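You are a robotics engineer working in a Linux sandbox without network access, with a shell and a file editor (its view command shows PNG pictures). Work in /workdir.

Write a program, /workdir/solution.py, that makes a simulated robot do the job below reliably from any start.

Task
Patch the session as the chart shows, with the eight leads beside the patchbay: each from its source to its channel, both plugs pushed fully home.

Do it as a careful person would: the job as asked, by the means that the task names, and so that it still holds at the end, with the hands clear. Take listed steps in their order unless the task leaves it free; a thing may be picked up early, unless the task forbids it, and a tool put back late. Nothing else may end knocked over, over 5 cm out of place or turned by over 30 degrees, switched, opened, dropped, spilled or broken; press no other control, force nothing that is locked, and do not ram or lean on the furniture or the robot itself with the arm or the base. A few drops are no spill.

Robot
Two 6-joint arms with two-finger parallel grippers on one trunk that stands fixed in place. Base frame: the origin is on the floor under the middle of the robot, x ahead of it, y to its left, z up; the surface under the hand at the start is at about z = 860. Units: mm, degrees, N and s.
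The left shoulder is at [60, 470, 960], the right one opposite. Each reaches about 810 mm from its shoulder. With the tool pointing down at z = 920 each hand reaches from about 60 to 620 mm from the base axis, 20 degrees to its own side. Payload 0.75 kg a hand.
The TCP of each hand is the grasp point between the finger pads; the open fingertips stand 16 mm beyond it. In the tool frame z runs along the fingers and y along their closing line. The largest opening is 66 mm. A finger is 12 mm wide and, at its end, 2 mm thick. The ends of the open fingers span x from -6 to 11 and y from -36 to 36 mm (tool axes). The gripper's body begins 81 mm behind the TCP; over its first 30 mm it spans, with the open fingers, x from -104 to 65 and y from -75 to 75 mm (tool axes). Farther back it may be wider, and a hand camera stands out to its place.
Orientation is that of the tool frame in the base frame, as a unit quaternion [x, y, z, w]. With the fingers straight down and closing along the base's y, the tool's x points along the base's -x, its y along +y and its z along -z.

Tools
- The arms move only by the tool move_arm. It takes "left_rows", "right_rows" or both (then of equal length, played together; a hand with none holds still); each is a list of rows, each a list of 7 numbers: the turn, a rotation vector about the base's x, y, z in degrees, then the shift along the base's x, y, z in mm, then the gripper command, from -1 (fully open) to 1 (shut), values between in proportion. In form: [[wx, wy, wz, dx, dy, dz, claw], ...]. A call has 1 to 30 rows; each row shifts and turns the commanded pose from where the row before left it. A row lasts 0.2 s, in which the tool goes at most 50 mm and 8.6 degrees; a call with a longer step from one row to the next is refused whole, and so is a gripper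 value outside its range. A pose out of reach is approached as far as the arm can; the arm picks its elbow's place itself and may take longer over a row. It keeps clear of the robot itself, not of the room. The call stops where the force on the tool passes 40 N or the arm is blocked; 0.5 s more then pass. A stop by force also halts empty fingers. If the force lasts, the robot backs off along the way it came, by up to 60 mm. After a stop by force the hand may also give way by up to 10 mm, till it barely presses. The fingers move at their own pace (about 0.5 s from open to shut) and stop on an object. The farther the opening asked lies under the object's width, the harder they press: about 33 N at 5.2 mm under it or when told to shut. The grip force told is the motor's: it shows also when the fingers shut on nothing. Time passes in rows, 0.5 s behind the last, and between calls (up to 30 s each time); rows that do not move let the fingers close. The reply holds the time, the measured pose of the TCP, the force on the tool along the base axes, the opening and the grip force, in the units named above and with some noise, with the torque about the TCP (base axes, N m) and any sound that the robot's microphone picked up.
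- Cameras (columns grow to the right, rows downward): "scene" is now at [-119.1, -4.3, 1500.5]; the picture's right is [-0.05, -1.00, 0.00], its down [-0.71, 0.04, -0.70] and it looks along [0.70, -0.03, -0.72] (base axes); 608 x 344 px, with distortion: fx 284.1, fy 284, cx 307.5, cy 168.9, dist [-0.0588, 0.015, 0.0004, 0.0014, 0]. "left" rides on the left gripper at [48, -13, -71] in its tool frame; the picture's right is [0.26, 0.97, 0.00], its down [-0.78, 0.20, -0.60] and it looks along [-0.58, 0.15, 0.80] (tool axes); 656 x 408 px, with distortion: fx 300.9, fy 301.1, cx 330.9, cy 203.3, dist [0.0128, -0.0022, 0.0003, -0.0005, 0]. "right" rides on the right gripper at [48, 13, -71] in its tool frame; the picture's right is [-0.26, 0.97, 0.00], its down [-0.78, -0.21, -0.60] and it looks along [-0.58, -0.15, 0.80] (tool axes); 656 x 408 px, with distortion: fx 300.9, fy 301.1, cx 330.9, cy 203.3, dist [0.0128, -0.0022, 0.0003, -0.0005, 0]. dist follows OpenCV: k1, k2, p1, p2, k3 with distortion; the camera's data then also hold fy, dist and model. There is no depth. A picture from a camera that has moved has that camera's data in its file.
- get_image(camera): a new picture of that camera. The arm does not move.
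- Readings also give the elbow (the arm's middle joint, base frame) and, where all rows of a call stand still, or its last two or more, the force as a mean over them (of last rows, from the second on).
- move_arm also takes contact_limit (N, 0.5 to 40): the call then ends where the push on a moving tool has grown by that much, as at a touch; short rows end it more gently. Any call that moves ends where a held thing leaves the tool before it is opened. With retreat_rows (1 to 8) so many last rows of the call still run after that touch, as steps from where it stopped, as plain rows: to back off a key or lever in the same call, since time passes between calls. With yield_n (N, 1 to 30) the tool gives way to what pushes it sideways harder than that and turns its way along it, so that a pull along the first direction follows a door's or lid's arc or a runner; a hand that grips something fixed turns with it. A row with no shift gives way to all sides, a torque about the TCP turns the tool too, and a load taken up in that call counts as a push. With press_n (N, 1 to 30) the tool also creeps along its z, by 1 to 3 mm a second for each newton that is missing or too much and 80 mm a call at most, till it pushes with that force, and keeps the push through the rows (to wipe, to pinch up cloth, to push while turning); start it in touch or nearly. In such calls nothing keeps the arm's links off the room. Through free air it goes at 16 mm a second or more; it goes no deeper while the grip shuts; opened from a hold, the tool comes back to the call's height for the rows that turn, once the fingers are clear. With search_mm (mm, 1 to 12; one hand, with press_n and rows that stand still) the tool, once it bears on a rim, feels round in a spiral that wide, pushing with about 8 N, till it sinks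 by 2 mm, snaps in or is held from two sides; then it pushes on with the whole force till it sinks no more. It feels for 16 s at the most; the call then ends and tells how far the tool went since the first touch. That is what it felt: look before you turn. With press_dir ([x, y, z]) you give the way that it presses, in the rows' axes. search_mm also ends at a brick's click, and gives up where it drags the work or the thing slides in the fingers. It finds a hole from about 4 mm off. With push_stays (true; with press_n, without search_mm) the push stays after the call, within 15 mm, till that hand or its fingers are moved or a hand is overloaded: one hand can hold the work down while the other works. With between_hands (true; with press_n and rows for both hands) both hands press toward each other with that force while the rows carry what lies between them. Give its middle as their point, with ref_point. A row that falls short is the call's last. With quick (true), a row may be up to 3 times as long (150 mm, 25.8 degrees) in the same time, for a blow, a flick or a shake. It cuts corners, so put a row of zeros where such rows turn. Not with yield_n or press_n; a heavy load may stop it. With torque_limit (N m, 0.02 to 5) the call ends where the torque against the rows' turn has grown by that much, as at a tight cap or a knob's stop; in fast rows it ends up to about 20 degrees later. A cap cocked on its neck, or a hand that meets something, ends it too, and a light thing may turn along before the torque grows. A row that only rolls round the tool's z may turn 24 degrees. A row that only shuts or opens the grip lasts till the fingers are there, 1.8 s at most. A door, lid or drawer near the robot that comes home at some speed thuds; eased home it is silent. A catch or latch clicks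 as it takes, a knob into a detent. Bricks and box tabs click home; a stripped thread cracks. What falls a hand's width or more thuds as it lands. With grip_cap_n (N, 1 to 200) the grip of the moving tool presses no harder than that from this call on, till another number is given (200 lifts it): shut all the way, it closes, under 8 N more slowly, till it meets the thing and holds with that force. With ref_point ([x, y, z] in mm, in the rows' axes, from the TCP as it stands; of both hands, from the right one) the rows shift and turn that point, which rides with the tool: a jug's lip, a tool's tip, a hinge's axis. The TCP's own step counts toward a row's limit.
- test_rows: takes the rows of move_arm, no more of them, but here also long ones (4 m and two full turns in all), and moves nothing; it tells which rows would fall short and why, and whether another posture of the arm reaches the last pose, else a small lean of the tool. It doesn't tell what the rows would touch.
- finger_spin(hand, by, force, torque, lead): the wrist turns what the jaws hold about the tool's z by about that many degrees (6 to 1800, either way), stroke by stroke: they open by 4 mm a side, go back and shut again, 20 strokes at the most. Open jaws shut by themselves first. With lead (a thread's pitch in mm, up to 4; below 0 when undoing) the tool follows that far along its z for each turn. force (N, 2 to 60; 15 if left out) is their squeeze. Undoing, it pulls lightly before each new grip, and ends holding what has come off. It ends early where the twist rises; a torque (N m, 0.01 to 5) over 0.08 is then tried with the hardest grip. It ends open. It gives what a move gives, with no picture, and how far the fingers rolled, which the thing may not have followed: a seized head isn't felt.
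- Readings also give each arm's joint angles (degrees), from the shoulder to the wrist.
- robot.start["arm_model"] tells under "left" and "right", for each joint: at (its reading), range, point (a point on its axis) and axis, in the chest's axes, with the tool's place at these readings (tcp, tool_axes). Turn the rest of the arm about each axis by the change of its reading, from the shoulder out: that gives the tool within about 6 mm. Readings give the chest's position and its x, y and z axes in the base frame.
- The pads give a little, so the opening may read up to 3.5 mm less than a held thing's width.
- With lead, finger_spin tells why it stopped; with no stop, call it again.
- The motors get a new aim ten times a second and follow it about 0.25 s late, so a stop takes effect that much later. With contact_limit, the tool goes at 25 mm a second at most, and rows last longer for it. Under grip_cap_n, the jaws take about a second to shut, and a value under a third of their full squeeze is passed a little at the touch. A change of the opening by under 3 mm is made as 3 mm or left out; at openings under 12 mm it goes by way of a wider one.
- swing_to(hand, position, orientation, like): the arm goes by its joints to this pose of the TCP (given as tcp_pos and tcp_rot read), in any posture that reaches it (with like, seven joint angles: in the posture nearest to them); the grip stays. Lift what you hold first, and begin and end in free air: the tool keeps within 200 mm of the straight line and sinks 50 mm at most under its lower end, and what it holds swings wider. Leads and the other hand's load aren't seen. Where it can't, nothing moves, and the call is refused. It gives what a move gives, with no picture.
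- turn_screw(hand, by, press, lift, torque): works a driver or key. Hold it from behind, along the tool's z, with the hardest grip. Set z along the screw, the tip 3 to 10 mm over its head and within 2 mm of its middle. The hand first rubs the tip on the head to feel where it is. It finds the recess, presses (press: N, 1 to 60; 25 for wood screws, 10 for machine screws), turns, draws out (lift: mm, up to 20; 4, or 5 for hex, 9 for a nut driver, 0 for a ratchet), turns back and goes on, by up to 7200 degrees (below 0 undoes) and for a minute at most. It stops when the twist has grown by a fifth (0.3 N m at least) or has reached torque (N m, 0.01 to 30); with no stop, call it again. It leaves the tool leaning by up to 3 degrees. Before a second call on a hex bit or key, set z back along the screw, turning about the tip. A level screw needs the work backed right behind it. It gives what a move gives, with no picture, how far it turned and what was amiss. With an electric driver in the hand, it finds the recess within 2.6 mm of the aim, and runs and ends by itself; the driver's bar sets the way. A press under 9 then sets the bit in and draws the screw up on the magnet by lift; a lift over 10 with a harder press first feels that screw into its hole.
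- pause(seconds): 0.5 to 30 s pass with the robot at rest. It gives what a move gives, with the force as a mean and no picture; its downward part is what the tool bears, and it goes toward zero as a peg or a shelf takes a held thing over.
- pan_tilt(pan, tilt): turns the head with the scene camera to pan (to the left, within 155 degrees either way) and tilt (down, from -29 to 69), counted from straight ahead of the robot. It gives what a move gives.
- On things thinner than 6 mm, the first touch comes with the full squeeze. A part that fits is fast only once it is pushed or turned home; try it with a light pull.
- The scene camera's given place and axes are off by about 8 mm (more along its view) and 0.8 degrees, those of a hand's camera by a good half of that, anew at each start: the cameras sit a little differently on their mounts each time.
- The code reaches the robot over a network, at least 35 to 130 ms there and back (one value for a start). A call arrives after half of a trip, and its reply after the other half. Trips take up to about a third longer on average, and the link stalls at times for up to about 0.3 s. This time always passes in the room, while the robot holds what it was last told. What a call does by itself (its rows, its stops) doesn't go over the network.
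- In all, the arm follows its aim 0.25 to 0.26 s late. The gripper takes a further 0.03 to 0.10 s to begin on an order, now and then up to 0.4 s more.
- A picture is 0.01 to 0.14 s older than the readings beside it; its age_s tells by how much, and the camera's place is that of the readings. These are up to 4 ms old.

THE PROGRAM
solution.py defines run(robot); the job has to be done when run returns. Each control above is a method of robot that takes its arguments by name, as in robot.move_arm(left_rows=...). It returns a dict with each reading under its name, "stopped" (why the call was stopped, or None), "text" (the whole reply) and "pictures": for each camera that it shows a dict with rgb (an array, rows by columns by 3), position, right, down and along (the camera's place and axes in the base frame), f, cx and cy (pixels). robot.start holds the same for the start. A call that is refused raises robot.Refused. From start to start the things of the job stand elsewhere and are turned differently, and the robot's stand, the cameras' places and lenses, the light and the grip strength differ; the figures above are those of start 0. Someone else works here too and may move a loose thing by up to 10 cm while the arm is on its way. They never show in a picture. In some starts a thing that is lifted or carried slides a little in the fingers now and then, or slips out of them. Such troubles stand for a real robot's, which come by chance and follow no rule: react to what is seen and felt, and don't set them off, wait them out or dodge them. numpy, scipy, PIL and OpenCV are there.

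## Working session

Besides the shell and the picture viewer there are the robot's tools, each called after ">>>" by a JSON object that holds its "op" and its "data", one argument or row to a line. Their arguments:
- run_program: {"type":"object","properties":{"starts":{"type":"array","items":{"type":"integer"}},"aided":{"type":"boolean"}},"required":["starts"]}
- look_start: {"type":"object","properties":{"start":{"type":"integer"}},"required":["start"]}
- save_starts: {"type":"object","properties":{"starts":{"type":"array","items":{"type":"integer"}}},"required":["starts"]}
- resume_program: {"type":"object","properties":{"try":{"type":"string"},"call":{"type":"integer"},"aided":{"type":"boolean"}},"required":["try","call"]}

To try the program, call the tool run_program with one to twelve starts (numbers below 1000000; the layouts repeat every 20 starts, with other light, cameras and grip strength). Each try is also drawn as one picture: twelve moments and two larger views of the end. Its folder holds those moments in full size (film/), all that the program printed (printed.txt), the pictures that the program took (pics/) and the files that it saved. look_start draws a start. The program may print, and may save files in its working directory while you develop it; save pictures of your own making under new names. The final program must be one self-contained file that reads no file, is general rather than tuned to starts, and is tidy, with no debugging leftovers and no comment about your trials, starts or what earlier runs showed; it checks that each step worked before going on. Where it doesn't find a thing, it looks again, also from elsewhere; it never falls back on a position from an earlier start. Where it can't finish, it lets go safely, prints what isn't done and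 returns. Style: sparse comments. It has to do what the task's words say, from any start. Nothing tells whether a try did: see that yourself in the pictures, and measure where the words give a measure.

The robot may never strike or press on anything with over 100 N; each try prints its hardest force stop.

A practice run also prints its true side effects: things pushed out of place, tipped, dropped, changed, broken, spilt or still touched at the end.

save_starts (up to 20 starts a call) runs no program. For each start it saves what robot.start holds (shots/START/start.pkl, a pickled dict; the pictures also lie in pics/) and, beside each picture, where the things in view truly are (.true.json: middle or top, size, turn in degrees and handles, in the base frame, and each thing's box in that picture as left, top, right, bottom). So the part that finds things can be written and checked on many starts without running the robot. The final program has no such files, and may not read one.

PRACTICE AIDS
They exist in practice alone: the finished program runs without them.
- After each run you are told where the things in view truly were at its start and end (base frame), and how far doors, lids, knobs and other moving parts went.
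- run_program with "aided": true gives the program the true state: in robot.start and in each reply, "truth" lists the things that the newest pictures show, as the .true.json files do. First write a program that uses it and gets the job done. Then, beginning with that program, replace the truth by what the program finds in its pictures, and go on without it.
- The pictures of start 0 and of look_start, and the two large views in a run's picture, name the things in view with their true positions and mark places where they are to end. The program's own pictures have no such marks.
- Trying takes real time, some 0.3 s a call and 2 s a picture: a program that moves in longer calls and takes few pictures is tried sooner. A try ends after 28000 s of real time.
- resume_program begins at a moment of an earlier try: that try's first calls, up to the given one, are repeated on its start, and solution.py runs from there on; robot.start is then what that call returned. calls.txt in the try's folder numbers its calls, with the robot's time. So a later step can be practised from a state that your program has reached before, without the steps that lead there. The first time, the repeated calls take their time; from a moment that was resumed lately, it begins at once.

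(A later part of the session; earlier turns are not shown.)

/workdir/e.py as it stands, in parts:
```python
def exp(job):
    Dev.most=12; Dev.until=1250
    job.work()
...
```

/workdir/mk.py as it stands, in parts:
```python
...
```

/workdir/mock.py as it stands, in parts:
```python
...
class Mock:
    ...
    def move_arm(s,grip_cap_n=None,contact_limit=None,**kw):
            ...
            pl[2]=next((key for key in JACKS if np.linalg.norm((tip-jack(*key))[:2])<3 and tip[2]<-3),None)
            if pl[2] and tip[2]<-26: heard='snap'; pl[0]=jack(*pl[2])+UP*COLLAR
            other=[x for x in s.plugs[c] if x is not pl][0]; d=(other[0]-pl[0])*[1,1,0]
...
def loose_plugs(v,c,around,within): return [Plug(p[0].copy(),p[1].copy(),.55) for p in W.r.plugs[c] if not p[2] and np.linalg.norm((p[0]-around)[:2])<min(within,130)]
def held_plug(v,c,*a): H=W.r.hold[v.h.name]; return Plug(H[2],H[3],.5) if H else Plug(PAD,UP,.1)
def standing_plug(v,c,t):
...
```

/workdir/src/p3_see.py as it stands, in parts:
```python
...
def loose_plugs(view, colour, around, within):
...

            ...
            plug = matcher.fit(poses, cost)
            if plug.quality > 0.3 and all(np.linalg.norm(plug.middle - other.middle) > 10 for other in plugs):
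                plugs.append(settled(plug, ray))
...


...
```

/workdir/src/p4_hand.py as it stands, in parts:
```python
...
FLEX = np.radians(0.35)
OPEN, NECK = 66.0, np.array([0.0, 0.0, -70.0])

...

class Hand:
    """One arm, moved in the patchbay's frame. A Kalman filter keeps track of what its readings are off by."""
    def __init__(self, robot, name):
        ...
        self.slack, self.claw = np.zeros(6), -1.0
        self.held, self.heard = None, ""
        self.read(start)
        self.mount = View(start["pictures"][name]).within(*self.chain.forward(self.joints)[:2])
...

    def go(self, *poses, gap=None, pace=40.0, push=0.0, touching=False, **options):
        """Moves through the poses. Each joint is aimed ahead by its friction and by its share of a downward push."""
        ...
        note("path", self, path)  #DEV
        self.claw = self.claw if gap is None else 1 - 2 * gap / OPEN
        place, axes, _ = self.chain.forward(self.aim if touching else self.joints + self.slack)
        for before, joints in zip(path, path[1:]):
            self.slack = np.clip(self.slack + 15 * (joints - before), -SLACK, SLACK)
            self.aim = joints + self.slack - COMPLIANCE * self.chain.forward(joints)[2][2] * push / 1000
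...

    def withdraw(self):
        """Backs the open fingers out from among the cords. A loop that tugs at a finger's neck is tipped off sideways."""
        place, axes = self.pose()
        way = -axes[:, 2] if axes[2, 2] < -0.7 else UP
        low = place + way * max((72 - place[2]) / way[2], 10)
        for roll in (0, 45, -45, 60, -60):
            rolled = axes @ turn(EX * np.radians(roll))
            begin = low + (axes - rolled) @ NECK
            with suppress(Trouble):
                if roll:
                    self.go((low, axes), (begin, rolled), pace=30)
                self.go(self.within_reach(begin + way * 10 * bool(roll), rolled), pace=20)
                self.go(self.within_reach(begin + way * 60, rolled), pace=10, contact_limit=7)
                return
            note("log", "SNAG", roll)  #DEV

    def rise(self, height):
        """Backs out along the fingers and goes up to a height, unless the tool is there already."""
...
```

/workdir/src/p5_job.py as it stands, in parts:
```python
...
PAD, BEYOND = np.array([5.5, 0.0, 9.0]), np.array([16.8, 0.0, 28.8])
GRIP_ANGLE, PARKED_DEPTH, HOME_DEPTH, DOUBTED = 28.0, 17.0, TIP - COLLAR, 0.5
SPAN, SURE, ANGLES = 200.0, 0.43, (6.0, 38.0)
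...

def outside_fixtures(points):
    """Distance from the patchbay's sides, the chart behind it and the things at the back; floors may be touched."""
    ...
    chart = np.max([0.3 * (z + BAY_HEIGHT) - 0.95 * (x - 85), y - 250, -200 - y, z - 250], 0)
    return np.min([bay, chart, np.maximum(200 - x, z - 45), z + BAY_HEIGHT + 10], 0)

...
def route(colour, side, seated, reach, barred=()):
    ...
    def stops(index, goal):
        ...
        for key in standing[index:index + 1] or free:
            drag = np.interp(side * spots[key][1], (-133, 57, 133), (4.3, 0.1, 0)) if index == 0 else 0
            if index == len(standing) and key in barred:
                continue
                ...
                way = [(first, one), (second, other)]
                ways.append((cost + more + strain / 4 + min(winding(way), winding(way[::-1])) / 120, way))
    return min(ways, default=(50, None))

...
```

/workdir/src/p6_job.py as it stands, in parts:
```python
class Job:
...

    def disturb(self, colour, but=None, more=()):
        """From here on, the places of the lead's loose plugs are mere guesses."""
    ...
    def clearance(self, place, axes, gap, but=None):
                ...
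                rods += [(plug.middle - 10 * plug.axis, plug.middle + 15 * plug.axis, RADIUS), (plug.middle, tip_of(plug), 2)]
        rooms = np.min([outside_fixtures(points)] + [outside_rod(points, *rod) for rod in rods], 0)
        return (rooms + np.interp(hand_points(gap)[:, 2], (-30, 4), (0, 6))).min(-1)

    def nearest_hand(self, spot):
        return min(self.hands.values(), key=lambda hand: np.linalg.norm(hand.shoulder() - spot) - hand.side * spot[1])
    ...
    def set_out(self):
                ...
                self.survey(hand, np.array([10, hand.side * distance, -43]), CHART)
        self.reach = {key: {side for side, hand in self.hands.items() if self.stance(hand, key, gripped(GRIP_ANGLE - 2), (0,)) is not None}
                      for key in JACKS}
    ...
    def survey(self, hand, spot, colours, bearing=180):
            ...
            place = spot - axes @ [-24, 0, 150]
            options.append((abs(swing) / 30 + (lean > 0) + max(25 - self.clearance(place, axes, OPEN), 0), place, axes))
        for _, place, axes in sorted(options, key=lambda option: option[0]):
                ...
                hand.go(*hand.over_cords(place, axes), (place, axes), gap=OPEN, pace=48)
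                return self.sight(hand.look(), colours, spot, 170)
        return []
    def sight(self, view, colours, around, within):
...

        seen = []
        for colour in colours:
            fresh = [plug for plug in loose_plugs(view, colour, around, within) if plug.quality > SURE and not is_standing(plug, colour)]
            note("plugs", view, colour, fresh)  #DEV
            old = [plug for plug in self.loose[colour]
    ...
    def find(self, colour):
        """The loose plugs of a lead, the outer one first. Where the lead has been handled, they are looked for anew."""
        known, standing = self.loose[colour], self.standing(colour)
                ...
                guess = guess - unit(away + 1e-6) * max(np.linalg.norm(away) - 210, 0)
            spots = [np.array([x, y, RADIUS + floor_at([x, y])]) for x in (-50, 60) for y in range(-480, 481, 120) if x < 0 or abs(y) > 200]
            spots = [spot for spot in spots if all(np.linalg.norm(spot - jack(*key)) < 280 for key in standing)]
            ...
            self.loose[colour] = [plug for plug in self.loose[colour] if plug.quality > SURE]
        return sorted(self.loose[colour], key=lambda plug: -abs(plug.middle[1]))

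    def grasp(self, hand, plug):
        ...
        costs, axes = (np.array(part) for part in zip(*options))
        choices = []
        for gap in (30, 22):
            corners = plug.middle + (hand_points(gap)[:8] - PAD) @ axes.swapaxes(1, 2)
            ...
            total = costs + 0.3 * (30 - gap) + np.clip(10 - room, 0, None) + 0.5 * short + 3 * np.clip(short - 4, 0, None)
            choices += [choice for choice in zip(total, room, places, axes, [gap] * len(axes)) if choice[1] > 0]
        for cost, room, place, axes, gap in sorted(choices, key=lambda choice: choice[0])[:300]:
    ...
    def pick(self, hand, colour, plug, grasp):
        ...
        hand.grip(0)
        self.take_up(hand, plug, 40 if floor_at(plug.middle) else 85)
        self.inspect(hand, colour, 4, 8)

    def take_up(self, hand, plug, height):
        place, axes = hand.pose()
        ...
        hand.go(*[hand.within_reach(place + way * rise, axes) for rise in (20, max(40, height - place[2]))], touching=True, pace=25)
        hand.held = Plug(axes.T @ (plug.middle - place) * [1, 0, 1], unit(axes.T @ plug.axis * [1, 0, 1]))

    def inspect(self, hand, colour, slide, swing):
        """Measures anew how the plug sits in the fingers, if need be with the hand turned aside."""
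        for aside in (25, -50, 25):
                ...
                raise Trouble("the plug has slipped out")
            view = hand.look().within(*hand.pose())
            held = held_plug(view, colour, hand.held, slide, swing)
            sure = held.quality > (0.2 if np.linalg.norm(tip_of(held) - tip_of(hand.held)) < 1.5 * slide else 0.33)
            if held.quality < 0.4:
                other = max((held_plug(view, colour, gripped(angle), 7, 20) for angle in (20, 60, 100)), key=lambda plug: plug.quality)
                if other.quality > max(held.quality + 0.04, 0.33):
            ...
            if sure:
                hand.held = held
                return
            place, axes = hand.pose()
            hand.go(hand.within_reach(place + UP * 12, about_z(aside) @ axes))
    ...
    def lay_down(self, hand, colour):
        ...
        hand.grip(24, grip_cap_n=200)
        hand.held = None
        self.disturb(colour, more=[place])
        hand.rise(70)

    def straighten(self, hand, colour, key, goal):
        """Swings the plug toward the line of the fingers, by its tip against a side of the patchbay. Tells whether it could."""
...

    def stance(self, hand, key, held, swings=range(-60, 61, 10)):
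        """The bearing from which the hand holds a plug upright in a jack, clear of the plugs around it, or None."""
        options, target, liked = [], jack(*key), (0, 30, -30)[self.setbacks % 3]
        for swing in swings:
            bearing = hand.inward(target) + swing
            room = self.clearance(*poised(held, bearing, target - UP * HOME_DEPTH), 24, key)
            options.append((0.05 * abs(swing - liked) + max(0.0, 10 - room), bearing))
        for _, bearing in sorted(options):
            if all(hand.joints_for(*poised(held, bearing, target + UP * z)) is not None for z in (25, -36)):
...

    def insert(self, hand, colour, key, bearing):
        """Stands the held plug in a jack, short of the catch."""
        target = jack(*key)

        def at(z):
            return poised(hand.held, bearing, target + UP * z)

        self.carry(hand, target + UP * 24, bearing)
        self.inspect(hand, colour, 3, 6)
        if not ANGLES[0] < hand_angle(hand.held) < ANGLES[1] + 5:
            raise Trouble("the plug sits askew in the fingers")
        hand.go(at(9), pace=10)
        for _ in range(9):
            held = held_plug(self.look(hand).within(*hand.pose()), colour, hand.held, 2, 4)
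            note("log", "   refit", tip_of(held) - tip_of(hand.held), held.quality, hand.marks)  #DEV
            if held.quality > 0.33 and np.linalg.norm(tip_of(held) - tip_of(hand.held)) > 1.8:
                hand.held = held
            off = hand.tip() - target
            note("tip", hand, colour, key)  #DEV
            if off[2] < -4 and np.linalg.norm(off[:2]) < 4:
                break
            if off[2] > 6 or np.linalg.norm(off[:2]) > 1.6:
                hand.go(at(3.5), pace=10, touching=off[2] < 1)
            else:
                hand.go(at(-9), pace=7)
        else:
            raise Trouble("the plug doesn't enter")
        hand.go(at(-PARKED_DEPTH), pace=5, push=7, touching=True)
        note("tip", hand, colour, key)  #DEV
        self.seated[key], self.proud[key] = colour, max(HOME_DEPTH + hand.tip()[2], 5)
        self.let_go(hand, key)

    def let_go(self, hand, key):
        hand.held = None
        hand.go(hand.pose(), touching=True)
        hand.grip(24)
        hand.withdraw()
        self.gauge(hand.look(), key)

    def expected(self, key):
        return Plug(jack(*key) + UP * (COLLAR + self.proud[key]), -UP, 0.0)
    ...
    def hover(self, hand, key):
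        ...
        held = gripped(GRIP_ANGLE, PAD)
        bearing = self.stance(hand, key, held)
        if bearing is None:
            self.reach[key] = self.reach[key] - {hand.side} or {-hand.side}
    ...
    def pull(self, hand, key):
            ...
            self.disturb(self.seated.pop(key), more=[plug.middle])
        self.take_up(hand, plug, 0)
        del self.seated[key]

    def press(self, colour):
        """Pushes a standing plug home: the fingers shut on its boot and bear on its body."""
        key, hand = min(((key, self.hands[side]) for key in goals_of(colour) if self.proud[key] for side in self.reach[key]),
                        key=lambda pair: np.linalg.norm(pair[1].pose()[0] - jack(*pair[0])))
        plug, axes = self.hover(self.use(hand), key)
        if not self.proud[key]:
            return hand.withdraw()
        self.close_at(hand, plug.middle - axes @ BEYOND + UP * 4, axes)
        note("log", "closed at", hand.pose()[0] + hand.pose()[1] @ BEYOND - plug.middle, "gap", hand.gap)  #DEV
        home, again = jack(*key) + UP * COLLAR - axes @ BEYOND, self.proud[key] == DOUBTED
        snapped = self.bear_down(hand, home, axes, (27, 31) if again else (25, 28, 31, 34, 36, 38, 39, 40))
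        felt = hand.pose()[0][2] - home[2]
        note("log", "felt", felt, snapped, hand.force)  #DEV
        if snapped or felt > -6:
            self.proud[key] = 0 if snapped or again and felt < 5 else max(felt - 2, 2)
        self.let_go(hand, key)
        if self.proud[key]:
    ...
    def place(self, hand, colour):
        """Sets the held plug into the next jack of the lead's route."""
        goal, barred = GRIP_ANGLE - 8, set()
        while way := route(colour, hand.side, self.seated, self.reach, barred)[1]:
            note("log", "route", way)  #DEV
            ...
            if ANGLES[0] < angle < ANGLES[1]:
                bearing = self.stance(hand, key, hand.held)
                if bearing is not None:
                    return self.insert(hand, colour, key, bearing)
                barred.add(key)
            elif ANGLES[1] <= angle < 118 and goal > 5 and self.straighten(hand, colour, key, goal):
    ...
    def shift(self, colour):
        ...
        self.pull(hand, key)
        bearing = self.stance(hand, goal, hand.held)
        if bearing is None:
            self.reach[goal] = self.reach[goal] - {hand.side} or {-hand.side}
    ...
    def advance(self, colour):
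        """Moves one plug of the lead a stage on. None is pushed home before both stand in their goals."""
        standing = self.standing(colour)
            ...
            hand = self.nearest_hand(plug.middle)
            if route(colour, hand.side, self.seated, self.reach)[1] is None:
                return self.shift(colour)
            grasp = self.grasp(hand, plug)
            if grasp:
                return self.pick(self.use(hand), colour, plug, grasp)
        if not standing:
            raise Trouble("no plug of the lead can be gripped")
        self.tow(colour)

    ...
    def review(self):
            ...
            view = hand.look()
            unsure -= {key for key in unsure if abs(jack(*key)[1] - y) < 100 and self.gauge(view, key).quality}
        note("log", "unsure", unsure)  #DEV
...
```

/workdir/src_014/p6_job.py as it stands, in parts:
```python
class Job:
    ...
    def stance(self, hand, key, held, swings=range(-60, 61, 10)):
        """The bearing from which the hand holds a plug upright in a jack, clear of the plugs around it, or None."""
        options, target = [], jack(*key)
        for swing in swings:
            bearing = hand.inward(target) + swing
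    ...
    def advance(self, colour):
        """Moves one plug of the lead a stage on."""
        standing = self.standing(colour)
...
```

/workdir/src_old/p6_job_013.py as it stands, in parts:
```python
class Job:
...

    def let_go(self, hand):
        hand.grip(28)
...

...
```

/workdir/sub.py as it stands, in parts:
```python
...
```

```bash
cd /workdir && cp -r src src_016 && python3 - <<'E'
exec(open('sub.py').read())
H='src/p4_hand.py'; J='src/p6_job.py'; R='src/p5_job.py'; S='src/p3_see.py'
sub(H,
('''        self.held, self.heard = None, ""
''','''        self.held, self.heard, self.barred = None, "", set()
        self.anchor, self.wound = None, 0.0
'''),
('''        self.claw = self.claw if gap is None else 1 - 2 * gap / OPEN
''','''        self.claw = self.claw if gap is None else 1 - 2 * gap / OPEN
        if self.held and self.anchor is not None:
            self.wound = self.wound_after(path)
'''),
('''    def go(self, *poses''','''    def hold(self, plug, anchor):
        """Notes a plug that has been taken up, and the jack in which the other end of its lead stands, if any."""
        self.held, self.anchor, self.barred = plug, anchor, set()
        self.wound = 0.0 if anchor is None else wound(anchor, *self.pose())

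    def wound_after(self, path):
        return self.wound + wrap(np.diff([wound(self.anchor, *self.pose(joints)) for joints in path])).sum()

    def go(self, *poses'''),
('''class Hand:''','''def wound(anchor, place, axes):
    """By how many degrees a cord, which leaves the fingers away from the camera, goes round them to get to a jack."""
    return wrap(heading(anchor - place) - heading(axes[:, 1]) + 90)


class Hand:'''),
('OPEN, NECK = 66.0, np.array([0.0, 0.0, -70.0])','OPEN, TUG = 66.0, -10.5'))
method(H,'withdraw','''
    def withdraw(self):
        """Backs the open fingers out from among the cords. If a loop hangs on them, they go down and turn out of it."""
        place, axes = self.pose()
        way = -axes[:, 2] if axes[2, 2] < -0.7 else UP
        low, high = (place + way * max((height - place[2]) / way[2], 5) for height in (72, 125))
        for swing in np.array([0, 70, -70, 110]) * (1 if self.wound > 0 else -1):
            spin = about_z(swing)
            turned = (low, low + spin @ (high - low), low + spin @ (high - low) + UP * 25)
            with suppress(Trouble):
                if swing:
                    self.go(self.within_reach(low, self.pose()[1]), self.within_reach(low, spin @ axes), gap=16, pace=30)
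                self.go(*[self.within_reach(point, spin @ axes) for point in turned], pace=30)
                if self.force[2] > TUG:
                    return
            note("log", "SNAG", swing)  #DEV
''')

sub(R,
('''            drag = np.interp(side * spots[key][1], (-133, 57, 133), (4.3, 0.1, 0)) if index == 0 else 0
''','''            drag = np.interp(side * spots[key][1], (-95, -57, -19, 19, 57, 133), (12, 8, 2.5, 0.9, 0.1, 0)) * (index == 0)
'''),
('''                ways.append((cost + more + strain / 4 + min(winding(way), winding(way[::-1])) / 120, way))
''','''                beyond = 0.8 * ((first[0], second[0]) == ("channel", "source"))
                ways.append((cost + more + beyond + strain / 4 + min(winding(way), winding(way[::-1])) / 120, way))
'''),
('''def outside_fixtures(points):''','''def outside_fixtures(points, back):'''),
('''np.maximum(200 - x, z - 45)''','''np.maximum(back - x, z - 45)'''))

sub(S,('''            if plug.quality > 0.3 and all(''','''            if plug.quality > 0.25 and all('''))

sub(J,
('''        rooms = np.min([outside_fixtures(points)] + [outside_rod(points, *rod) for rod in rods], 0)
''','''        back = max(200, but.middle[0] + 80) if isinstance(but, Plug) else 200
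        rooms = np.min([outside_fixtures(points, back)] + [outside_rod(points, *rod) for rod in rods], 0)
'''),
('''    def disturb(self''','''    def anchor(self, colour, but=None):
        return next((jack(*key) for key in self.standing(colour) if key != but), None)

    def disturb(self'''),
('''return self.sight(hand.look(), colours, spot, 170)''','''return self.sight(hand.look(), colours, spot, 230)'''),
('''            options.append((abs(swing) / 30 + (lean > 0)''','''            options.append((abs(swing - self.liked()) / 30 + (lean > 0)'''),
('''    def nearest_hand(''','''    def liked(self):
        """A turn of the hand that differs from try to try, so that what failed isn't just repeated."""
        return (0, 30, -30)[self.setbacks % 3]

    def nearest_hand('''),
('''        seen = []
        for colour in colours:
            fresh = [plug for plug in loose_plugs(view, colour, around, within) if plug.quality > SURE and not is_standing(plug, colour)]
''','''        def confirmed(plug, colour):
            alike = [old.quality for old in self.loose[colour] if np.linalg.norm(plug.middle - old.middle) < 14 and plug.axis @ old.axis > 0.9]
            return plug._replace(quality=max([plug.quality] + alike))

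        seen = []
        for colour in colours:
            fresh = [confirmed(plug, colour) for plug in loose_plugs(view, colour, around, within)]
            fresh = [plug for plug in fresh if plug.quality > SURE and not is_standing(plug, colour)]
'''),
('''        """The loose plugs of a lead, the outer one first. Where the lead has been handled, they are looked for anew."""''',
 '''        """The loose plugs of a lead, the one to be taken first ahead. Where it has been handled, they are looked for anew."""'''),
('''for x in (-50, 60) for y in range(-480, 481, 120) if x < 0 or abs(y) > 200]''','''for x in (-60, 100) for y in range(-480, 481, 120) if x < 0 or abs(y) > 200]'''),
('''        return sorted(self.loose[colour], key=lambda plug: -abs(plug.middle[1]))
''','''        cramped = any(abs(plug.middle[1]) < 240 for plug in self.loose[colour])
        return sorted(self.loose[colour], key=lambda plug: abs(plug.middle[1]), reverse=not cramped)
'''),
('''        choices = []
        for gap in (30, 22):''','''        costs, choices = costs + min(self.setbacks, 3) * np.sin(axes[:, :2, 0] @ about_z(100 * self.setbacks)[0, :2] * 3), []
        for gap in (30, 22):'''),
('''if choice[1] > 0]''','''if choice[1] > -0.7 * self.setbacks]'''),
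('''        self.take_up(hand, plug, 40 if floor_at(plug.middle) else 85)
''','''        self.take_up(hand, plug, 40 if floor_at(plug.middle) else 85, self.anchor(colour))
        for _ in range(2):
            if hand.force[2] < TUG - 1.5:
                note("log", "CAUGHT")  #DEV
                hand.go(hand.within_reach(hand.pose()[0] + [15, 10 * hand.side, 28], axes), pace=15)
'''),
('''    def take_up(self, hand, plug, height):''','''    def take_up(self, hand, plug, height, anchor):'''),
('''        hand.held = Plug(axes.T @ (plug.middle - place) * [1, 0, 1], unit(axes.T @ plug.axis * [1, 0, 1]))
''','''        hand.hold(Plug(axes.T @ (plug.middle - place) * [1, 0, 1], unit(axes.T @ plug.axis * [1, 0, 1])), anchor)
'''),
('''        """Measures anew how the plug sits in the fingers, if need be with the hand turned aside."""''',
 '''        """Measures anew how the plug sits in the fingers, if need be with the hand turned aside. Returns the view."""'''),
('''            view = hand.look().within(*hand.pose())
            held = held_plug(view, colour, hand.held, slide, swing)
''','''            seen = hand.look()
            view = seen.within(*hand.pose())
            held = held_plug(view, colour, hand.held, slide, swing)
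'''),
('''for angle in (20, 60, 100))''','''for angle in (-20, 20, 60, 100))'''),
('''                hand.held = held
                return
''','''                hand.held = held
                return seen
'''),
('''    def stance(self, hand, key, held, swings=range(-60, 61, 10)):''','''    def stance(self, hand, key, held, anchor=None, swings=range(-60, 61, 10)):'''),
('''        options, target, liked = [], jack(*key), (0, 30, -30)[self.setbacks % 3]
''','''        options, target = [], jack(*key)
'''),
('''            options.append((0.05 * abs(swing - liked) + max(0.0, 10 - room), bearing))
''','''            coil = 0 if anchor is None else max(abs(wound(anchor, target, upright(bearing))) - 125, 0)
            options.append((0.05 * abs(swing - self.liked()) + 0.07 * coil + max(0.0, 10 - room), bearing))
'''),
('''self.stance(hand, key, gripped(GRIP_ANGLE - 2), (0,))''','''self.stance(hand, key, gripped(GRIP_ANGLE - 2), swings=(0,))'''),
)
method(J,'carry','''
    def detour(self, hand, colour, target, bearing):
        """Points on the way to a jack that keep the cord from falling behind the patchbay or winding round the hand."""
        here = hand.tip()
        if hand.anchor is None:
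            trails = any(plug.middle[0] > -20 for plug in self.loose[colour])
            return [np.array([-120, hand.side * 205, 0])] * bool(trails and hand.side * here[1] > 160)
        first = heading(here - hand.anchor)
        sweep = wrap(heading(target - hand.anchor) - first)
        coil = hand.wound_after(hand.path([hand.within_reach(*poised(hand.held, bearing, target + UP * 75))], 20))
        note("log", "wound", hand.wound, coil, sweep)  #DEV
        if abs(coil) > 195:
            sweep -= 360 * np.sign(coil)
        shares = np.linspace(0, 1, int(abs(sweep) / 75) + 2)[1:-1] if abs(sweep) > 130 else []
        return [hand.anchor + about_z(first + sweep * share) @ EX * 58 for share in shares]

    def carry(self, hand, colour, target, bearing):
        """Takes the held plug to just over a jack, no higher than the plugs on the way ask."""
        here, way = hand.tip(), self.detour(hand, colour, target, bearing)
        crowded = any(outside_rod(jack(*key), here * [1, 1, 0], target * [1, 1, 0] + 1e-3, 55) < 0 for key in self.seated)
        high = crowded and np.linalg.norm((here - target)[:2]) > 15 or bool(way) and bool(self.seated)
        place, axes = hand.pose()
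        height = 75 if high else 25
        poses = [(place + UP * (height - 10 - here[2]), axes)] * bool(here[2] < height - 15)
        tips = [np.r_[point[:2], 75] for point in way] + [target + UP * height] * high + [target + UP * 24]
        poses += [poised(hand.held, bearing, tip) for tip in tips]
        hand.go(*[hand.within_reach(*pose) for pose in poses])
''')
method(J,'insert','''
    def insert(self, hand, colour, key, bearing):
        """Sets the held plug into a jack: home if that is its goal, else short of the catch."""
        target, is_goal = jack(*key), key in goals_of(colour)

        def at(z, aside=0):
            return poised(hand.held, bearing, target + aside + UP * z)

        self.carry(hand, colour, target, bearing)
        views = [self.inspect(hand, colour, 3, 6)]
        if not ANGLES[0] < hand_angle(hand.held) < ANGLES[1] + 5:
            raise Trouble("the plug sits askew in the fingers")
        hand.go(at(9), pace=10)
        sweeps, before = [22, 32] * is_goal, np.zeros(3)
        for _ in range(11):
            views.append(self.look(hand))
            held = held_plug(views[-1].within(*hand.pose()), colour, hand.held, 2, 4)
            note("log", "   refit", tip_of(held) - tip_of(hand.held), held.quality, hand.marks)  #DEV
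            if held.quality > 0.33 and np.linalg.norm(tip_of(held) - tip_of(hand.held)) > 1.8:
                hand.held = held
            off = hand.tip() - target
            note("tip", hand, colour, key)  #DEV
            if off[2] < -4 and np.linalg.norm(off[:2]) < 4:
                break
            self.mind_tether(hand, target, off, before)
            cord = self.cord_in_the_way(views, target) if sweeps and off[2] > 6 else None
            views, before = [], off
            if cord:
                way, start = cord[0], cord[0] * min(cord[1] - 10, -4)
                end = way * min(sweeps.pop(0), 22 / max(abs(way[1]), 0.1))
                hand.go(at(7, start), at(1, start), at(1, end), at(9, end), at(9), pace=8)
            elif off[2] > 6 or np.linalg.norm(off[:2]) > 1.6:
                hand.go(at(3.5), pace=10, touching=off[2] < 1)
            else:
                hand.go(at(-9), pace=7)
        else:
            raise Trouble("the plug doesn't enter")
        hand.go(at(-PARKED_DEPTH), pace=5, push=7, touching=True)
        note("tip", hand, colour, key)  #DEV
        self.seated[key], self.proud[key] = colour, max(HOME_DEPTH + hand.tip()[2], 5)
        if is_goal:
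            self.bear_down(hand, key, *at(-HOME_DEPTH), (26, 30, 33, 35, 35))
            if 0 < self.proud[key] < 6.5 and not self.setbacks % 2:
                self.draw_out(hand, key, self.expected(key))
                raise Trouble("something lies under the plug")
        self.let_go(hand)

    def mind_tether(self, hand, target, off, before):
        """Gives in where the plug is held back the same way twice running, and bars the jacks that are as far."""
        if min(np.linalg.norm(off[:2]), np.linalg.norm(before[:2])) > 4.5 and unit(off[:2]) @ unit(before[:2]) > 0.7:
            back, (place, axes) = unit(off * [1, 1, 0]), hand.pose()
            hand.barred |= {key for key in JACKS if (jack(*key) - target) @ back < 20}
            hand.go(hand.within_reach(place + back * 20 + UP * 15, axes), touching=True)
            raise Trouble("the plug is held back")

    def cord_in_the_way(self, views, target):
        """The way from a jack to a cord that would get under the plug's collar, and its distance, or None."""
        cords = [cord_beside(view, target, set(self.seated.values())) for view in views]
        note("log", "   cords", [(round(cord[0], 2), round(heading(cord[1])), float(cord[2])) for cord in cords])  #DEV
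        cords = [cord for cord in cords if cord[0] > (0.3 if self.setbacks else 0.45) and cord[2] < 8.8]
        return max(cords, key=lambda cord: cord[0])[1:] if cords else None
''')
method(J,'let_go','''
    def let_go(self, hand):
        hand.held = None
        hand.go(hand.pose(), touching=True)
        hand.grip(24)
        hand.withdraw()
''')
method(J,'gauge','''
    def gauge(self, view, key, tolerance=1.8, sure=0.25):
        """The plug in a jack as a view shows it, or else as it was left. Notes how far it stands proud."""
        plug = standing_plug(view, self.seated[key], jack(*key))
        note("standing", view, self.seated[key], key, plug)  #DEV
        height = plug.middle[2] - SEATED_HEIGHT
        if plug.quality < sure:
            return self.expected(key)
        self.proud[key] = height if height > tolerance else 0
        return plug
''')
sub(J,('''        bearing = self.stance(hand, key, held)
''','''        bearing = self.stance(hand, key, held, self.anchor(self.seated[key], key))
'''),
('''        self.take_up(hand, plug, 0)
        del self.seated[key]
''','''        self.draw_out(hand, key, plug)

    def draw_out(self, hand, key, plug):
        heard = hand.heard
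        self.take_up(hand, plug, 0, self.anchor(self.seated.get(key), key))
        hand.heard = heard
        del self.seated[key]
'''))
method(J,'press','''
    def press(self, colour):
        """Pushes a standing plug home: the fingers shut on its boot and bear on its body. One that won't go is taken out."""
        key, hand = min(((key, self.hands[side]) for key in self.standing(colour) if self.proud[key] for side in self.reach[key]),
                        key=lambda pair: np.linalg.norm(pair[1].pose()[0] - jack(*pair[0])))
        plug, axes = self.hover(self.use(hand), key)
        if not self.proud[key]:
            return hand.withdraw()
        self.close_at(hand, plug.middle - axes @ BEYOND + UP * 4, axes)
        note("log", "closed at", hand.pose()[0] + hand.pose()[1] @ BEYOND - plug.middle, "gap", hand.gap)  #DEV
        self.bear_down(hand, key, jack(*key) + UP * COLLAR - axes @ BEYOND, axes, (26, 30, 33, 35, 36, 37, 37))
        self.let_go(hand)
        if self.proud[key]:
            self.pull(hand, key)
            raise Trouble("the plug doesn't go home")
''')
method(J,'bear_down','''
    def bear_down(self, hand, key, home, axes, forces):
        """Rocks a plug down, harder each time, till it is home. How far it still stands proud is seen, or else felt."""
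        snaps, push, aside = hand.heard.count("snap"), 16, np.zeros(3)
        for force in forces:
            aim = home + aside + UP * max(hand.pose()[0][2] - home[2] - 10, -3)
            try:
                hand.go(*[(aim + 1.5 * step, axes) for step in (EX, EY, -EX, -EY, 0)], pace=10, push=push, touching=True)
                felt = np.linalg.norm(hand.force)
            except Trouble:
                felt = 43
            view, off, snapped = hand.look(), hand.pose()[0] - home, hand.heard.count("snap") > snaps
            self.proud[key] = 0 if snapped else max(abs(off[2] + 2), 2) if abs(off[2] + 1) > 2.5 or felt < 32 else 0
            self.gauge(view, key, 1.8 if snapped else 1.0, 0.2)
            note("log", "   pushed", off, round(push), aside, snapped, self.proud[key])  #DEV
            if snapped or off[2] < -9 or felt > 30 and not self.proud[key]:
                break
            aside = np.clip(aside - 0.7 * off * [1, 1, 0], -4, 4)
            push = min(push + np.clip(force - felt, -10, 7), force - 3)
        hand.go(hand.pose(), touching=True)
''')
sub(J,('''        hand.held = None
        hand.go(hand.pose(), touching=True)
        hand.grip(24)
        hand.withdraw()
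''','''        hand.held = None
        hand.grip(24)
        hand.withdraw()
'''),
('''                raise Trouble("something lies under the plug")
        self.let_go(hand)''','''                raise Trouble("something lies under the plug")
        else:
            hand.go(hand.pose(), touching=True)
        self.let_go(hand)'''),
('''        goal, barred = GRIP_ANGLE - 8, set()
        while way := route(colour, hand.side, self.seated, self.reach, barred)[1]:''','''        goal = GRIP_ANGLE - 8
        while way := route(colour, hand.side, self.seated, self.reach, hand.barred)[1]:'''),
('''                bearing = self.stance(hand, key, hand.held)
''','''                bearing = self.stance(hand, key, hand.held, hand.anchor)
'''),
('''                barred.add(key)''','''                hand.barred.add(key)'''),
('''        bearing = self.stance(hand, goal, hand.held)
''','''        bearing = self.stance(hand, goal, hand.held, hand.anchor)
'''),
('''        """Moves one plug of the lead a stage on. None is pushed home before both stand in their goals."""''','''        """Moves one plug of the lead a stage on."""'''),
('''            if route(colour, hand.side, self.seated, self.reach)[1] is None:
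                return self.shift(colour)
''','''            if route(colour, hand.side, self.seated, self.reach)[1] is None:
                return self.tow(colour) if set(standing) & set(goals_of(colour)) else self.shift(colour)
'''),
('''        if not standing:
            raise Trouble("no plug of the lead can be gripped")''','''        if not standing:
            self.disturb(colour)
            raise Trouble("no plug of the lead can be gripped")'''),
('''self.gauge(view, key).quality}''','''self.gauge(view, key, 2.6, 0.3).quality}'''),
)
sub(R,('''GRIP_ANGLE, PARKED_DEPTH, HOME_DEPTH, DOUBTED = 28.0, 17.0, TIP - COLLAR, 0.5''','''GRIP_ANGLE, PARKED_DEPTH, HOME_DEPTH, SEATED_HEIGHT, DOUBTED = 28.0, 17.0, TIP - COLLAR, 19.5, 0.5'''))
E
sed -i 's/def held_plug(v,c,\*a)/def cord_beside(*a): return 0.0,EX,0.0\ndef held_plug(v,c,*a)/; s/pl\[0\]=jack(\*pl\[2\])+UP\*COLLAR/pl[0]=jack(*pl[2])+UP*(COLLAR-1)/' mock.py
python3 mk.py e.py && timeout 900 python3 mock.py v 5 2>&1 | grep -v "cords\|pushed\|picked\|grasp\|bay\|mount" | cut -c1-150 | head -120
```

```text
    28 order ('red', 'orange', 'yellow', 'purple', 'blue', 'white', 'green', 'pink') {1: 's1s2c1c2c3', -1: 's1s2s3s4s5s6s7s8c1c2c3c4c5c6c7c8'}
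    36 route [(('source', 1), ('source', 1)), (('channel', 3), ('channel', 3))]
    36 pivot 1.81 12.49 30 [-56.3 168.8 -33.5] 20.0
    44 route [(('source', 1), ('source', 1)), (('channel', 3), ('channel', 3))]
    70 route [(('source', 1), ('source', 1)), (('channel', 3), ('channel', 3))]
    70 pivot 1.64 15.83 30 [-30.  168.4 -33.5] 20.0
    78 route [(('source', 1), ('source', 1)), (('channel', 3), ('channel', 3))]
    78 wound -142.63 107.74 89.64
    102 route [(('channel', 1), ('source', 5)), (('channel', 2), ('channel', 7))]
    102 pivot 1.58 18.96 30 [-30.  168.4 -33.5] 20.0
    110 route [(('channel', 1), ('source', 5)), (('channel', 2), ('channel', 7))]
    135 route [(('channel', 1), ('source', 5)), (('channel', 2), ('channel', 7))]
    135 pivot 7.79 8.85 0 [  0. 168. -32.] 20.0
    143 route [(('channel', 1), ('source', 5)), (('channel', 2), ('channel', 7))]
    143 wound -200.89 -243.93 -148.79
Traceback (most recent call last):
  File "/workdir/mock.py", line 89, in <module>
    for k in [int(a) for a in sys.argv[1:] if a.isdigit()]: one(k,0,slip)
                                                            ~~~^^^^^^^^^^
  File "/workdir/mock.py", line 81, in one
    if hasattr(job,'work'): job.work()
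                            ~~~~~~~~^^
  File "<string>", line 1491, in work
  File "<string>", line 1499, in patch_all
  File "<string>", line 1464, in patch
  File "<string>", line 1419, in advance
  File "<string>", line 1385, in place
  File "<string>", line 1222, in insert
  File "<string>", line 1211, in carry
TypeError: can't multiply sequence by non-int of type 'numpy.bool'
```

```bash
cd /workdir && python3 - <<'E'
exec(open('sub.py').read())
J='src/p6_job.py'
sub(J,('''        high = crowded and np.linalg.norm((here - target)[:2]) > 15 or bool(way) and bool(self.seated)
''','''        high = bool(crowded and np.linalg.norm((here - target)[:2]) > 15 or way and self.seated)
'''))
E
python3 mk.py e.py && (timeout 900 python3 mock.py v 5 2>&1 | grep -v "cords\|pushed\|picked\|grasp\|bay\|mount" | sed "s/('source', /S/g; s/('channel', /C/g; s/[()]//g" | cut -c1-150 | uniq -f1 | head -120)
```

```text
    28 order 'red', 'orange', 'yellow', 'purple', 'blue', 'white', 'green', 'pink' {1: 's1s2c1c2c3', -1: 's1s2s3s4s5s6s7s8c1c2c3c4c5c6c7c8'}
    36 route [S1, S1, C3, C3]
    36 pivot 1.81 12.49 30 [-56.3 168.8 -33.5] 20.0
    44 route [S1, S1, C3, C3]
    70 pivot 1.64 15.83 30 [-30.  168.4 -33.5] 20.0
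    78 route [S1, S1, C3, C3]
    78 wound -142.63 107.74 89.64
    102 route [C1, S5, C2, C7]
    102 pivot 1.58 18.96 30 [-30.  168.4 -33.5] 20.0
    110 route [C1, S5, C2, C7]
    135 pivot 7.79 8.85 0 [  0. 168. -32.] 20.0
    143 route [C1, S5, C2, C7]
    143 wound -200.89 -243.93 -148.79
    166 wound 64.88 49.19 0.0
    185 wound -128.19 -131.55 -38.29
    208 route [C1, S3, C2, C5]
    208 pivot 2.24 18.96 30 [-30.  168.4 -33.5] 20.0
    216 route [C1, S3, C2, C5]
    238 pivot 4.68 7.76 10 [-30.  168.  -32.5] 20.0
    249 route [C1, S3, C2, C5]
    249 wound -180.0 -243.12 180.0
    273 wound 64.88 42.1 0.0
    292 wound -128.25 -127.28 -38.29
    315 route [C1, S7, C2, C8]
    315 pivot 2.97 18.96 30 [-30.  168.4 -33.5] 20.0
    324 route [C1, S7, C2, C8]
    348 pivot 4.67 7.76 10 [-30.  168.  -32.5] 20.0
    358 route [C1, S7, C2, C8]
    358 wound -180.0 -244.15 180.0
    383 wound 64.88 68.9 14.75
    403 wound -123.45 -4.35 107.6
    424 route [C6, S2, C1, C1]
    424 pivot 4.85 7.12 10 [ -30.  -168.   -22.5] 20.0
    432 route [C6, S2, C1, C1]
    455 pivot 3.69 9.64 20 [ -30.  -168.2  -23. ] 20.0
    463 route [C6, S2, C1, C1]
    463 wound 180.0 231.91 -180.0
    489 wound 65.46 116.97 57.65
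    510 route [S6, S6, C4, C4]
    510 pivot 3.44 9.97 20 [   0.  -168.2  -23. ] 20.0
    518 route [S6, S6, C4, C4]
    544 pivot 3.25 9.97 20 [   0.  -168.2  -23. ] 20.0
    554 route [S6, S6, C4, C4]
    554 wound 169.03 -83.33 -128.34
    578 route [S4, S4, C2, C2]
    578 pivot 4.44 9.97 20 [   0.  -168.2  -23. ] 20.0
    586 route [S4, S4, C2, C2]
    614 pivot 6.08 4.78 30 [ -63.8 -161.3  -23.5] 20.0
    623 route [S4, S4, C2, C2]
    623 wound -109.0 -78.36 -109.13
    648 route [S8, S8, C6, C6]
    648 pivot 4.51 9.97 20 [   0.  -168.2  -23. ] 20.0
    657 route [S8, S8, C6, C6]
    683 pivot 3.59 9.97 20 [   0.  -168.2  -23. ] 20.0
    693 route [S8, S8, C6, C6]
    693 wound 159.14 -76.49 -108.9
    723 unsure set
5 OK 8 clock 723 calls 396 cpu 15 [30, 12, 30, 16, 30, 19, 0, 9, 30, 19, 10, 8, 30, 19, 10, 8, 10, 7, 20, 10, 20, 10, 20, 10, 20, 10, 30, 5, 20, 10, 2
```

```bash
cd /workdir && grep -h " felt" runs/016_start*/log.txt | awk '{printf "%s%s ", $4, ($5=="True")?"*":""}'; echo; python3 - <<'E'
exec(open('sub.py').read())
H='src/p4_hand.py'; J='src/p6_job.py'
sub(H,('''            self.wound = self.wound_after(path)
''','''            self.wound += wrap(np.diff([wound(self.anchor, *self.pose(joints)) for joints in path])).sum()
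'''),
('''    def wound_after(self, path):
        return self.wound + wrap(np.diff([wound(self.anchor, *self.pose(joints)) for joints in path])).sum()
''','''    def yaw_to(self, pose):
        """By how many degrees the hand turns on its way to a pose."""
        return wrap(np.diff([heading(self.pose(joints)[1][:, 1]) for joints in self.path([pose], 100)])).sum()
'''))
sub(J,('''        here = hand.tip()
        if hand.anchor is None:''','''        here = hand.pose()[0]
        if hand.anchor is None:'''),
('''        coil = hand.wound_after(hand.path([hand.within_reach(*poised(hand.held, bearing, target + UP * 75))], 20))
''','''        coil = hand.wound + sweep - hand.yaw_to(hand.within_reach(*poised(hand.held, bearing, target + UP * 75)))
'''))
E
```

```text
12.13 0.64* 2.39* 6.44* 9.81 12.35 2.22* 2.12* 4.78* 3.22 1.43 3.92* 18.29 10.8 3.21* 11.62 -0.13* 1.04* 4.42* 1.62* 0.26* 6.36 1.75* 2.46* 3.1* -8.52 2.64* 10.01 17.18 2.43* 0.46* 3.27* 4.35* 1.33* 2.68* 11.76 1.91* -0.12* -2.89* 0.63* 0.33* -0.13* 2.94* -0.27 -0.05* 3.76* 0.49* 3.56 3.79 1.91 
```

```bash
cd /workdir && python3 - <<'E'
exec(open('sub.py').read())
J='src/p6_job.py'
sub(J,('''            self.proud[key] = 0 if snapped else max(abs(off[2] + 2), 2) if abs(off[2] + 1) > 2.5 or felt < 32 else 0
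''','''            down = felt > 32 and -6 < off[2] < (-0.5 if hand.held else 5)
            self.proud[key] = 0 if snapped or down else max(off[2] + 2, 2)
'''))
E
python3 mk.py e.py && (timeout 500 python3 mock.py v 0 2>&1 | grep "wound\|route\|OK\|FAIL\|tight\|taut\|TROUBLE\|Error" | sed "s/('source', /S/g; s/('channel', /C/g; s/[()]//g" | cut -c1-150 | uniq -f1 | head -70) & (cd /workdir; timeout 550 python3 mock.py s 1 2 3 7 13 2>&1 | cut -c1-170 | tail -50); wait
```

```text
    36 route [C6, S2, C3, C1]
    78 wound 190.98 230.24 169.02
    102 wound -32.49 -38.07 0.17
    119 wound 123.99 236.7 57.5
    144 route [S1, S1, C3, C3]
    tight 148 straighten [-2. -3.  2.  4.  5.  7. 10. 17. 20. 19. 20. 22.] [-39.6 214.6   4. ]
    152 route [S1, S1, C3, C3]
    191 wound 209.13 109.39 22.58
    213 route [S5, S5, C7, C7]
    259 wound 180.0 117.14 51.71
    282 route [S3, S3, C5, C5]
    327 wound -169.03 103.75 130.74
    352 route [C4, S7, C8, C8]
    392 route [C4, C8, S7, S7]
    392 wound 123.94 178.22 173.81
    418 wound -90.44 -15.74 94.87
    440 route [S6, S6, C4, C4]
    484 wound 169.03 -79.63 -130.74
    509 route [C6, C2, S4, S4]
    552 wound 190.97 218.36 130.74
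    577 wound 75.91 -26.7 -103.78
    600 route [S8, S8, C6, C6]
    650 wound 159.14 -75.28 -120.85
0 OK 8 clock 679 calls 357 cpu 15 [30, 19, 30, 17, 30, 2, 30, 13, 20, 10, 20, 9, 20, 10, 20, 10, 20, 10, 20, 8, 20, 10, 20, 10, 20, 10, 20, 10, 20, 10
    468 TROUBLE the arm was stopped
    594 TROUBLE the arm was stopped
1 OK 8 clock 714 calls 373 cpu 17 [(30, 19), (30, 15), (30, 19), (30, 12), (30, 19), (30, 19), (30, 19), (30, 12), (30, 10), (20, 10), (20, 10), (10, 6), (10, 6), (20, 10
    456 TROUBLE the arm was stopped
    tight 471 straighten [37. 38. 40. 41. 41. 42. 43. 44. 45. 47. 48. 49. 50. 51. 52. 53. 54. 55. 56. 56. 57. 57. 58. 54. 48. 43. 37. 30. 24. 20. 18.  1. -3. -3.] [ -37.1
    tight 479 straighten [-3. -2.  4.  6.  7. 11. 14. 16. 21. 25. 28. 30. 32.] [ -37.1 -221.6   13. ]
    651 TROUBLE the arm was stopped
    749 TROUBLE the arm was stopped
2 OK 8 clock 807 calls 416 cpu 18 [(30, 21), (30, 19), (20, 11), (30, 20), (30, 19), (30, 17), (20, 9), (20, 10), (20, 10), (20, 10), (20, 8), (30, 18), (20, 10), (30, 4)
    73 TROUBLE the arm was stopped
3 OK 8 clock 693 calls 363 cpu 15 [(30, 21), (30, 19), (30, 19), (20, 11), (30, 19), (20, 10), (30, 13), (20, 10), (20, 10), (20, 10), (20, 8), (20, 10), (20, 10), (20, 1
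    167 TROUBLE the arm was stopped
    196 TROUBLE the arm was stopped
    tight 464 straighten [-2. -3.  2.  4.  5.  7. 10. 17. 20. 19. 20. 22.] [ -39.6 -214.6    4. ]
7 OK 8 clock 754 calls 404 cpu 16 [(20, 13), (30, 13), (30, 19), (30, 10), (30, 19), (30, 22), (30, 19), (30, 19), (30, 19), (10, 8), (30, 2), (20, 10), (20, 10), (20, 10
13 OK 8 clock 696 calls 380 cpu 15 [(30, 15), (30, 16), (30, 19), (30, 10), (30, 19), (30, 19), (30, 19), (20, 8), (30, 3), (30, 5), (20, 10), (20, 10), (20, 10), (30, 5)
```

```bash
cd /workdir && python3 - <<'E'
exec(open('sub.py').read())
H='src/p4_hand.py'; J='src/p6_job.py'
method(H,'yaw_to','''
    def winding_to(self, target, swings):
        """For each swing of the hand at a jack, how far the cord ends wound round it, and how far the way there leads
        round the lead's other plug: on the far side of it, if the cord would otherwise wind too far."""
        sweep = wrap(heading(target - self.anchor) - heading(self.pose()[0] - self.anchor))
        path = self.path([self.within_reach(target + UP * 115, upright(self.inward(target), 28))], 100)
        coils = self.wound + sweep - wrap(np.diff([heading(self.pose(joints)[1][:, 1]) for joints in path])).sum() - swings
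        laps = 360 * np.sign(coils) * (np.abs(coils) > 195)
        return coils - laps, sweep - laps
''')
method(J,'stance','''
    def stance(self, hand, key, held, anchor=None, swings=np.arange(-60, 61, 10)):
        """The bearing from which the hand holds a plug upright in a jack, clear of the plugs around it, or None."""
        target, coils, sweeps = jack(*key), 0 * swings, 0 * swings
        bearings = hand.inward(target) + swings
        if anchor is not None:
            coils = wound(anchor, target, upright(hand.inward(target))) - swings
            coils, sweeps = hand.winding_to(target, swings) if hand.held else (wrap(coils), sweeps)
        rooms = np.array([self.clearance(*poised(held, bearing, target - UP * HOME_DEPTH), 24, key) for bearing in bearings])
        costs = 0.05 * np.abs(swings - self.liked()) + np.clip(10 - rooms, 0, None)
        costs += 0.07 * np.clip(np.abs(coils) - 125, 0, None) + 0.01 * np.abs(sweeps)
        for bearing in bearings[np.argsort(costs)]:
            if all(hand.joints_for(*poised(held, bearing, target + UP * z)) is not None for z in (25, -36)):
                return bearing
        return None
''')
sub(J,('''        first = heading(here - hand.anchor)
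        sweep = wrap(heading(target - hand.anchor) - first)
        coil = hand.wound + sweep - hand.yaw_to(hand.within_reach(*poised(hand.held, bearing, target + UP * 75)))
        note("log", "wound", hand.wound, coil, sweep)  #DEV
        if abs(coil) > 195:
            sweep -= 360 * np.sign(coil)
''','''        first, sweep = heading(here - hand.anchor), hand.winding_to(target, bearing - hand.inward(target))[1]
        note("log", "wound", hand.wound, *hand.winding_to(target, bearing - hand.inward(target)), "swing", bearing - hand.inward(target))  #DEV
'''),('swings=(0,))','swings=np.zeros(1))'),
('''        views = [self.inspect(hand, colour, 3, 6)]
''','''        views = [self.inspect(hand, colour, 3, 6)]
        note("log", "   now wound", hand.wound)  #DEV
'''))
E
python3 mk.py e.py && (timeout 500 python3 mock.py v 0 2>&1 | grep "wound\|route\|OK\|FAIL\|tight\|taut\|TROUBLE\|Error" | grep -v "now wound 0.0" | sed "s/('source', /S/g; s/('channel', /C/g; s/[()]//g" | cut -c1-100 | uniq -f1 | head -70) & (cd /workdir; timeout 550 python3 mock.py s 5 8 9 10 2>&1 | cut -c1-100 | tail -30); wait
```

```text
    36 route [C6, S2, C3, C1]
    78 wound 190.98 -129.76 -190.98 swing -20.0
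    85    now wound -129.68
    102 wound -32.49 -38.07 0.17 swing 0.0
    103    now wound -38.19
    119 wound 123.99 136.7 57.5 swing 60.0
    122    now wound 137.05
    140 route [S1, S1, C3, C3]
    tight 144 straighten [-2. -3.  2.  4.  5.  7. 10. 17. 20. 19. 20. 22.] [-39.6 214.6   4. ]
    148 route [S1, S1, C3, C3]
    187 wound 209.13 109.39 22.58 swing 0.0
    191    now wound 110.09
    209 route [S5, S5, C7, C7]
    255 wound 180.0 117.14 51.71 swing 0.0
    259    now wound 116.13
    278 route [S3, S3, C5, C5]
    323 wound -169.03 103.75 130.74 swing 10.0
    329    now wound 103.38
    348 route [C4, S7, C8, C8]
    388 route [C4, C8, S7, S7]
    388 wound 123.94 178.22 173.81 swing 0.0
    394    now wound 178.24
    414 wound -90.44 -15.74 94.87 swing 0.0
    416    now wound -15.88
    435 route [S6, S6, C4, C4]
    480 wound 169.03 -79.63 -130.74 swing -30.0
    486    now wound -80.29
    505 route [C6, C2, S4, S4]
    548 wound 190.97 -141.57 -229.26 swing -40.0
    554    now wound -141.59
    573 wound 75.91 -26.7 -103.78 swing 30.0
    576    now wound -26.87
    596 route [S8, S8, C6, C6]
    645 wound 159.14 -75.28 -120.85 swing -30.0
    650    now wound -75.57
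0 OK 8 clock 675 calls 357 cpu 15 [30, 19, 30, 17, 30, 2, 30, 13, 20, 10, 20, 9, 20, 10, 20, 10, 20,
    149 TROUBLE the arm was stopped
    319 TROUBLE the arm was stopped
    695 TROUBLE the arm was stopped
5 OK 8 clock 822 calls 444 cpu 17 [(30, 12), (30, 16), (30, 19), (0, 9), (30, 0), (30, 19), (10, 8),
    120 TROUBLE the arm was stopped
8 OK 8 clock 739 calls 409 cpu 15 [(30, 21), (30, 19), (30, 17), (30, 19), (30, 19), (20, 11), (20, 
    tight 405 straighten [36. 38. 39. 41. 43. 44. 46. 48. 41. 31. 24. 19.  0. -3. -3.] [ -35.2 -226.
    440 TROUBLE the arm was stopped
    519 TROUBLE the arm was stopped
9 OK 8 clock 751 calls 404 cpu 16 [(20, 9), (20, 8), (30, 19), (30, 12), (30, 19), (30, 19), (30, 19
10 OK 8 clock 670 calls 355 cpu 14 [(30, 19), (30, 19), (30, 3), (20, 9), (20, 10), (30, 13), (20, 1
```

```bash
cd /workdir && sed -i 's/Dev.most=12; Dev.until=1250/Dev.most=10; Dev.until=1050/' e.py && python3 mk.py e.py
```

```text
(no output)
```

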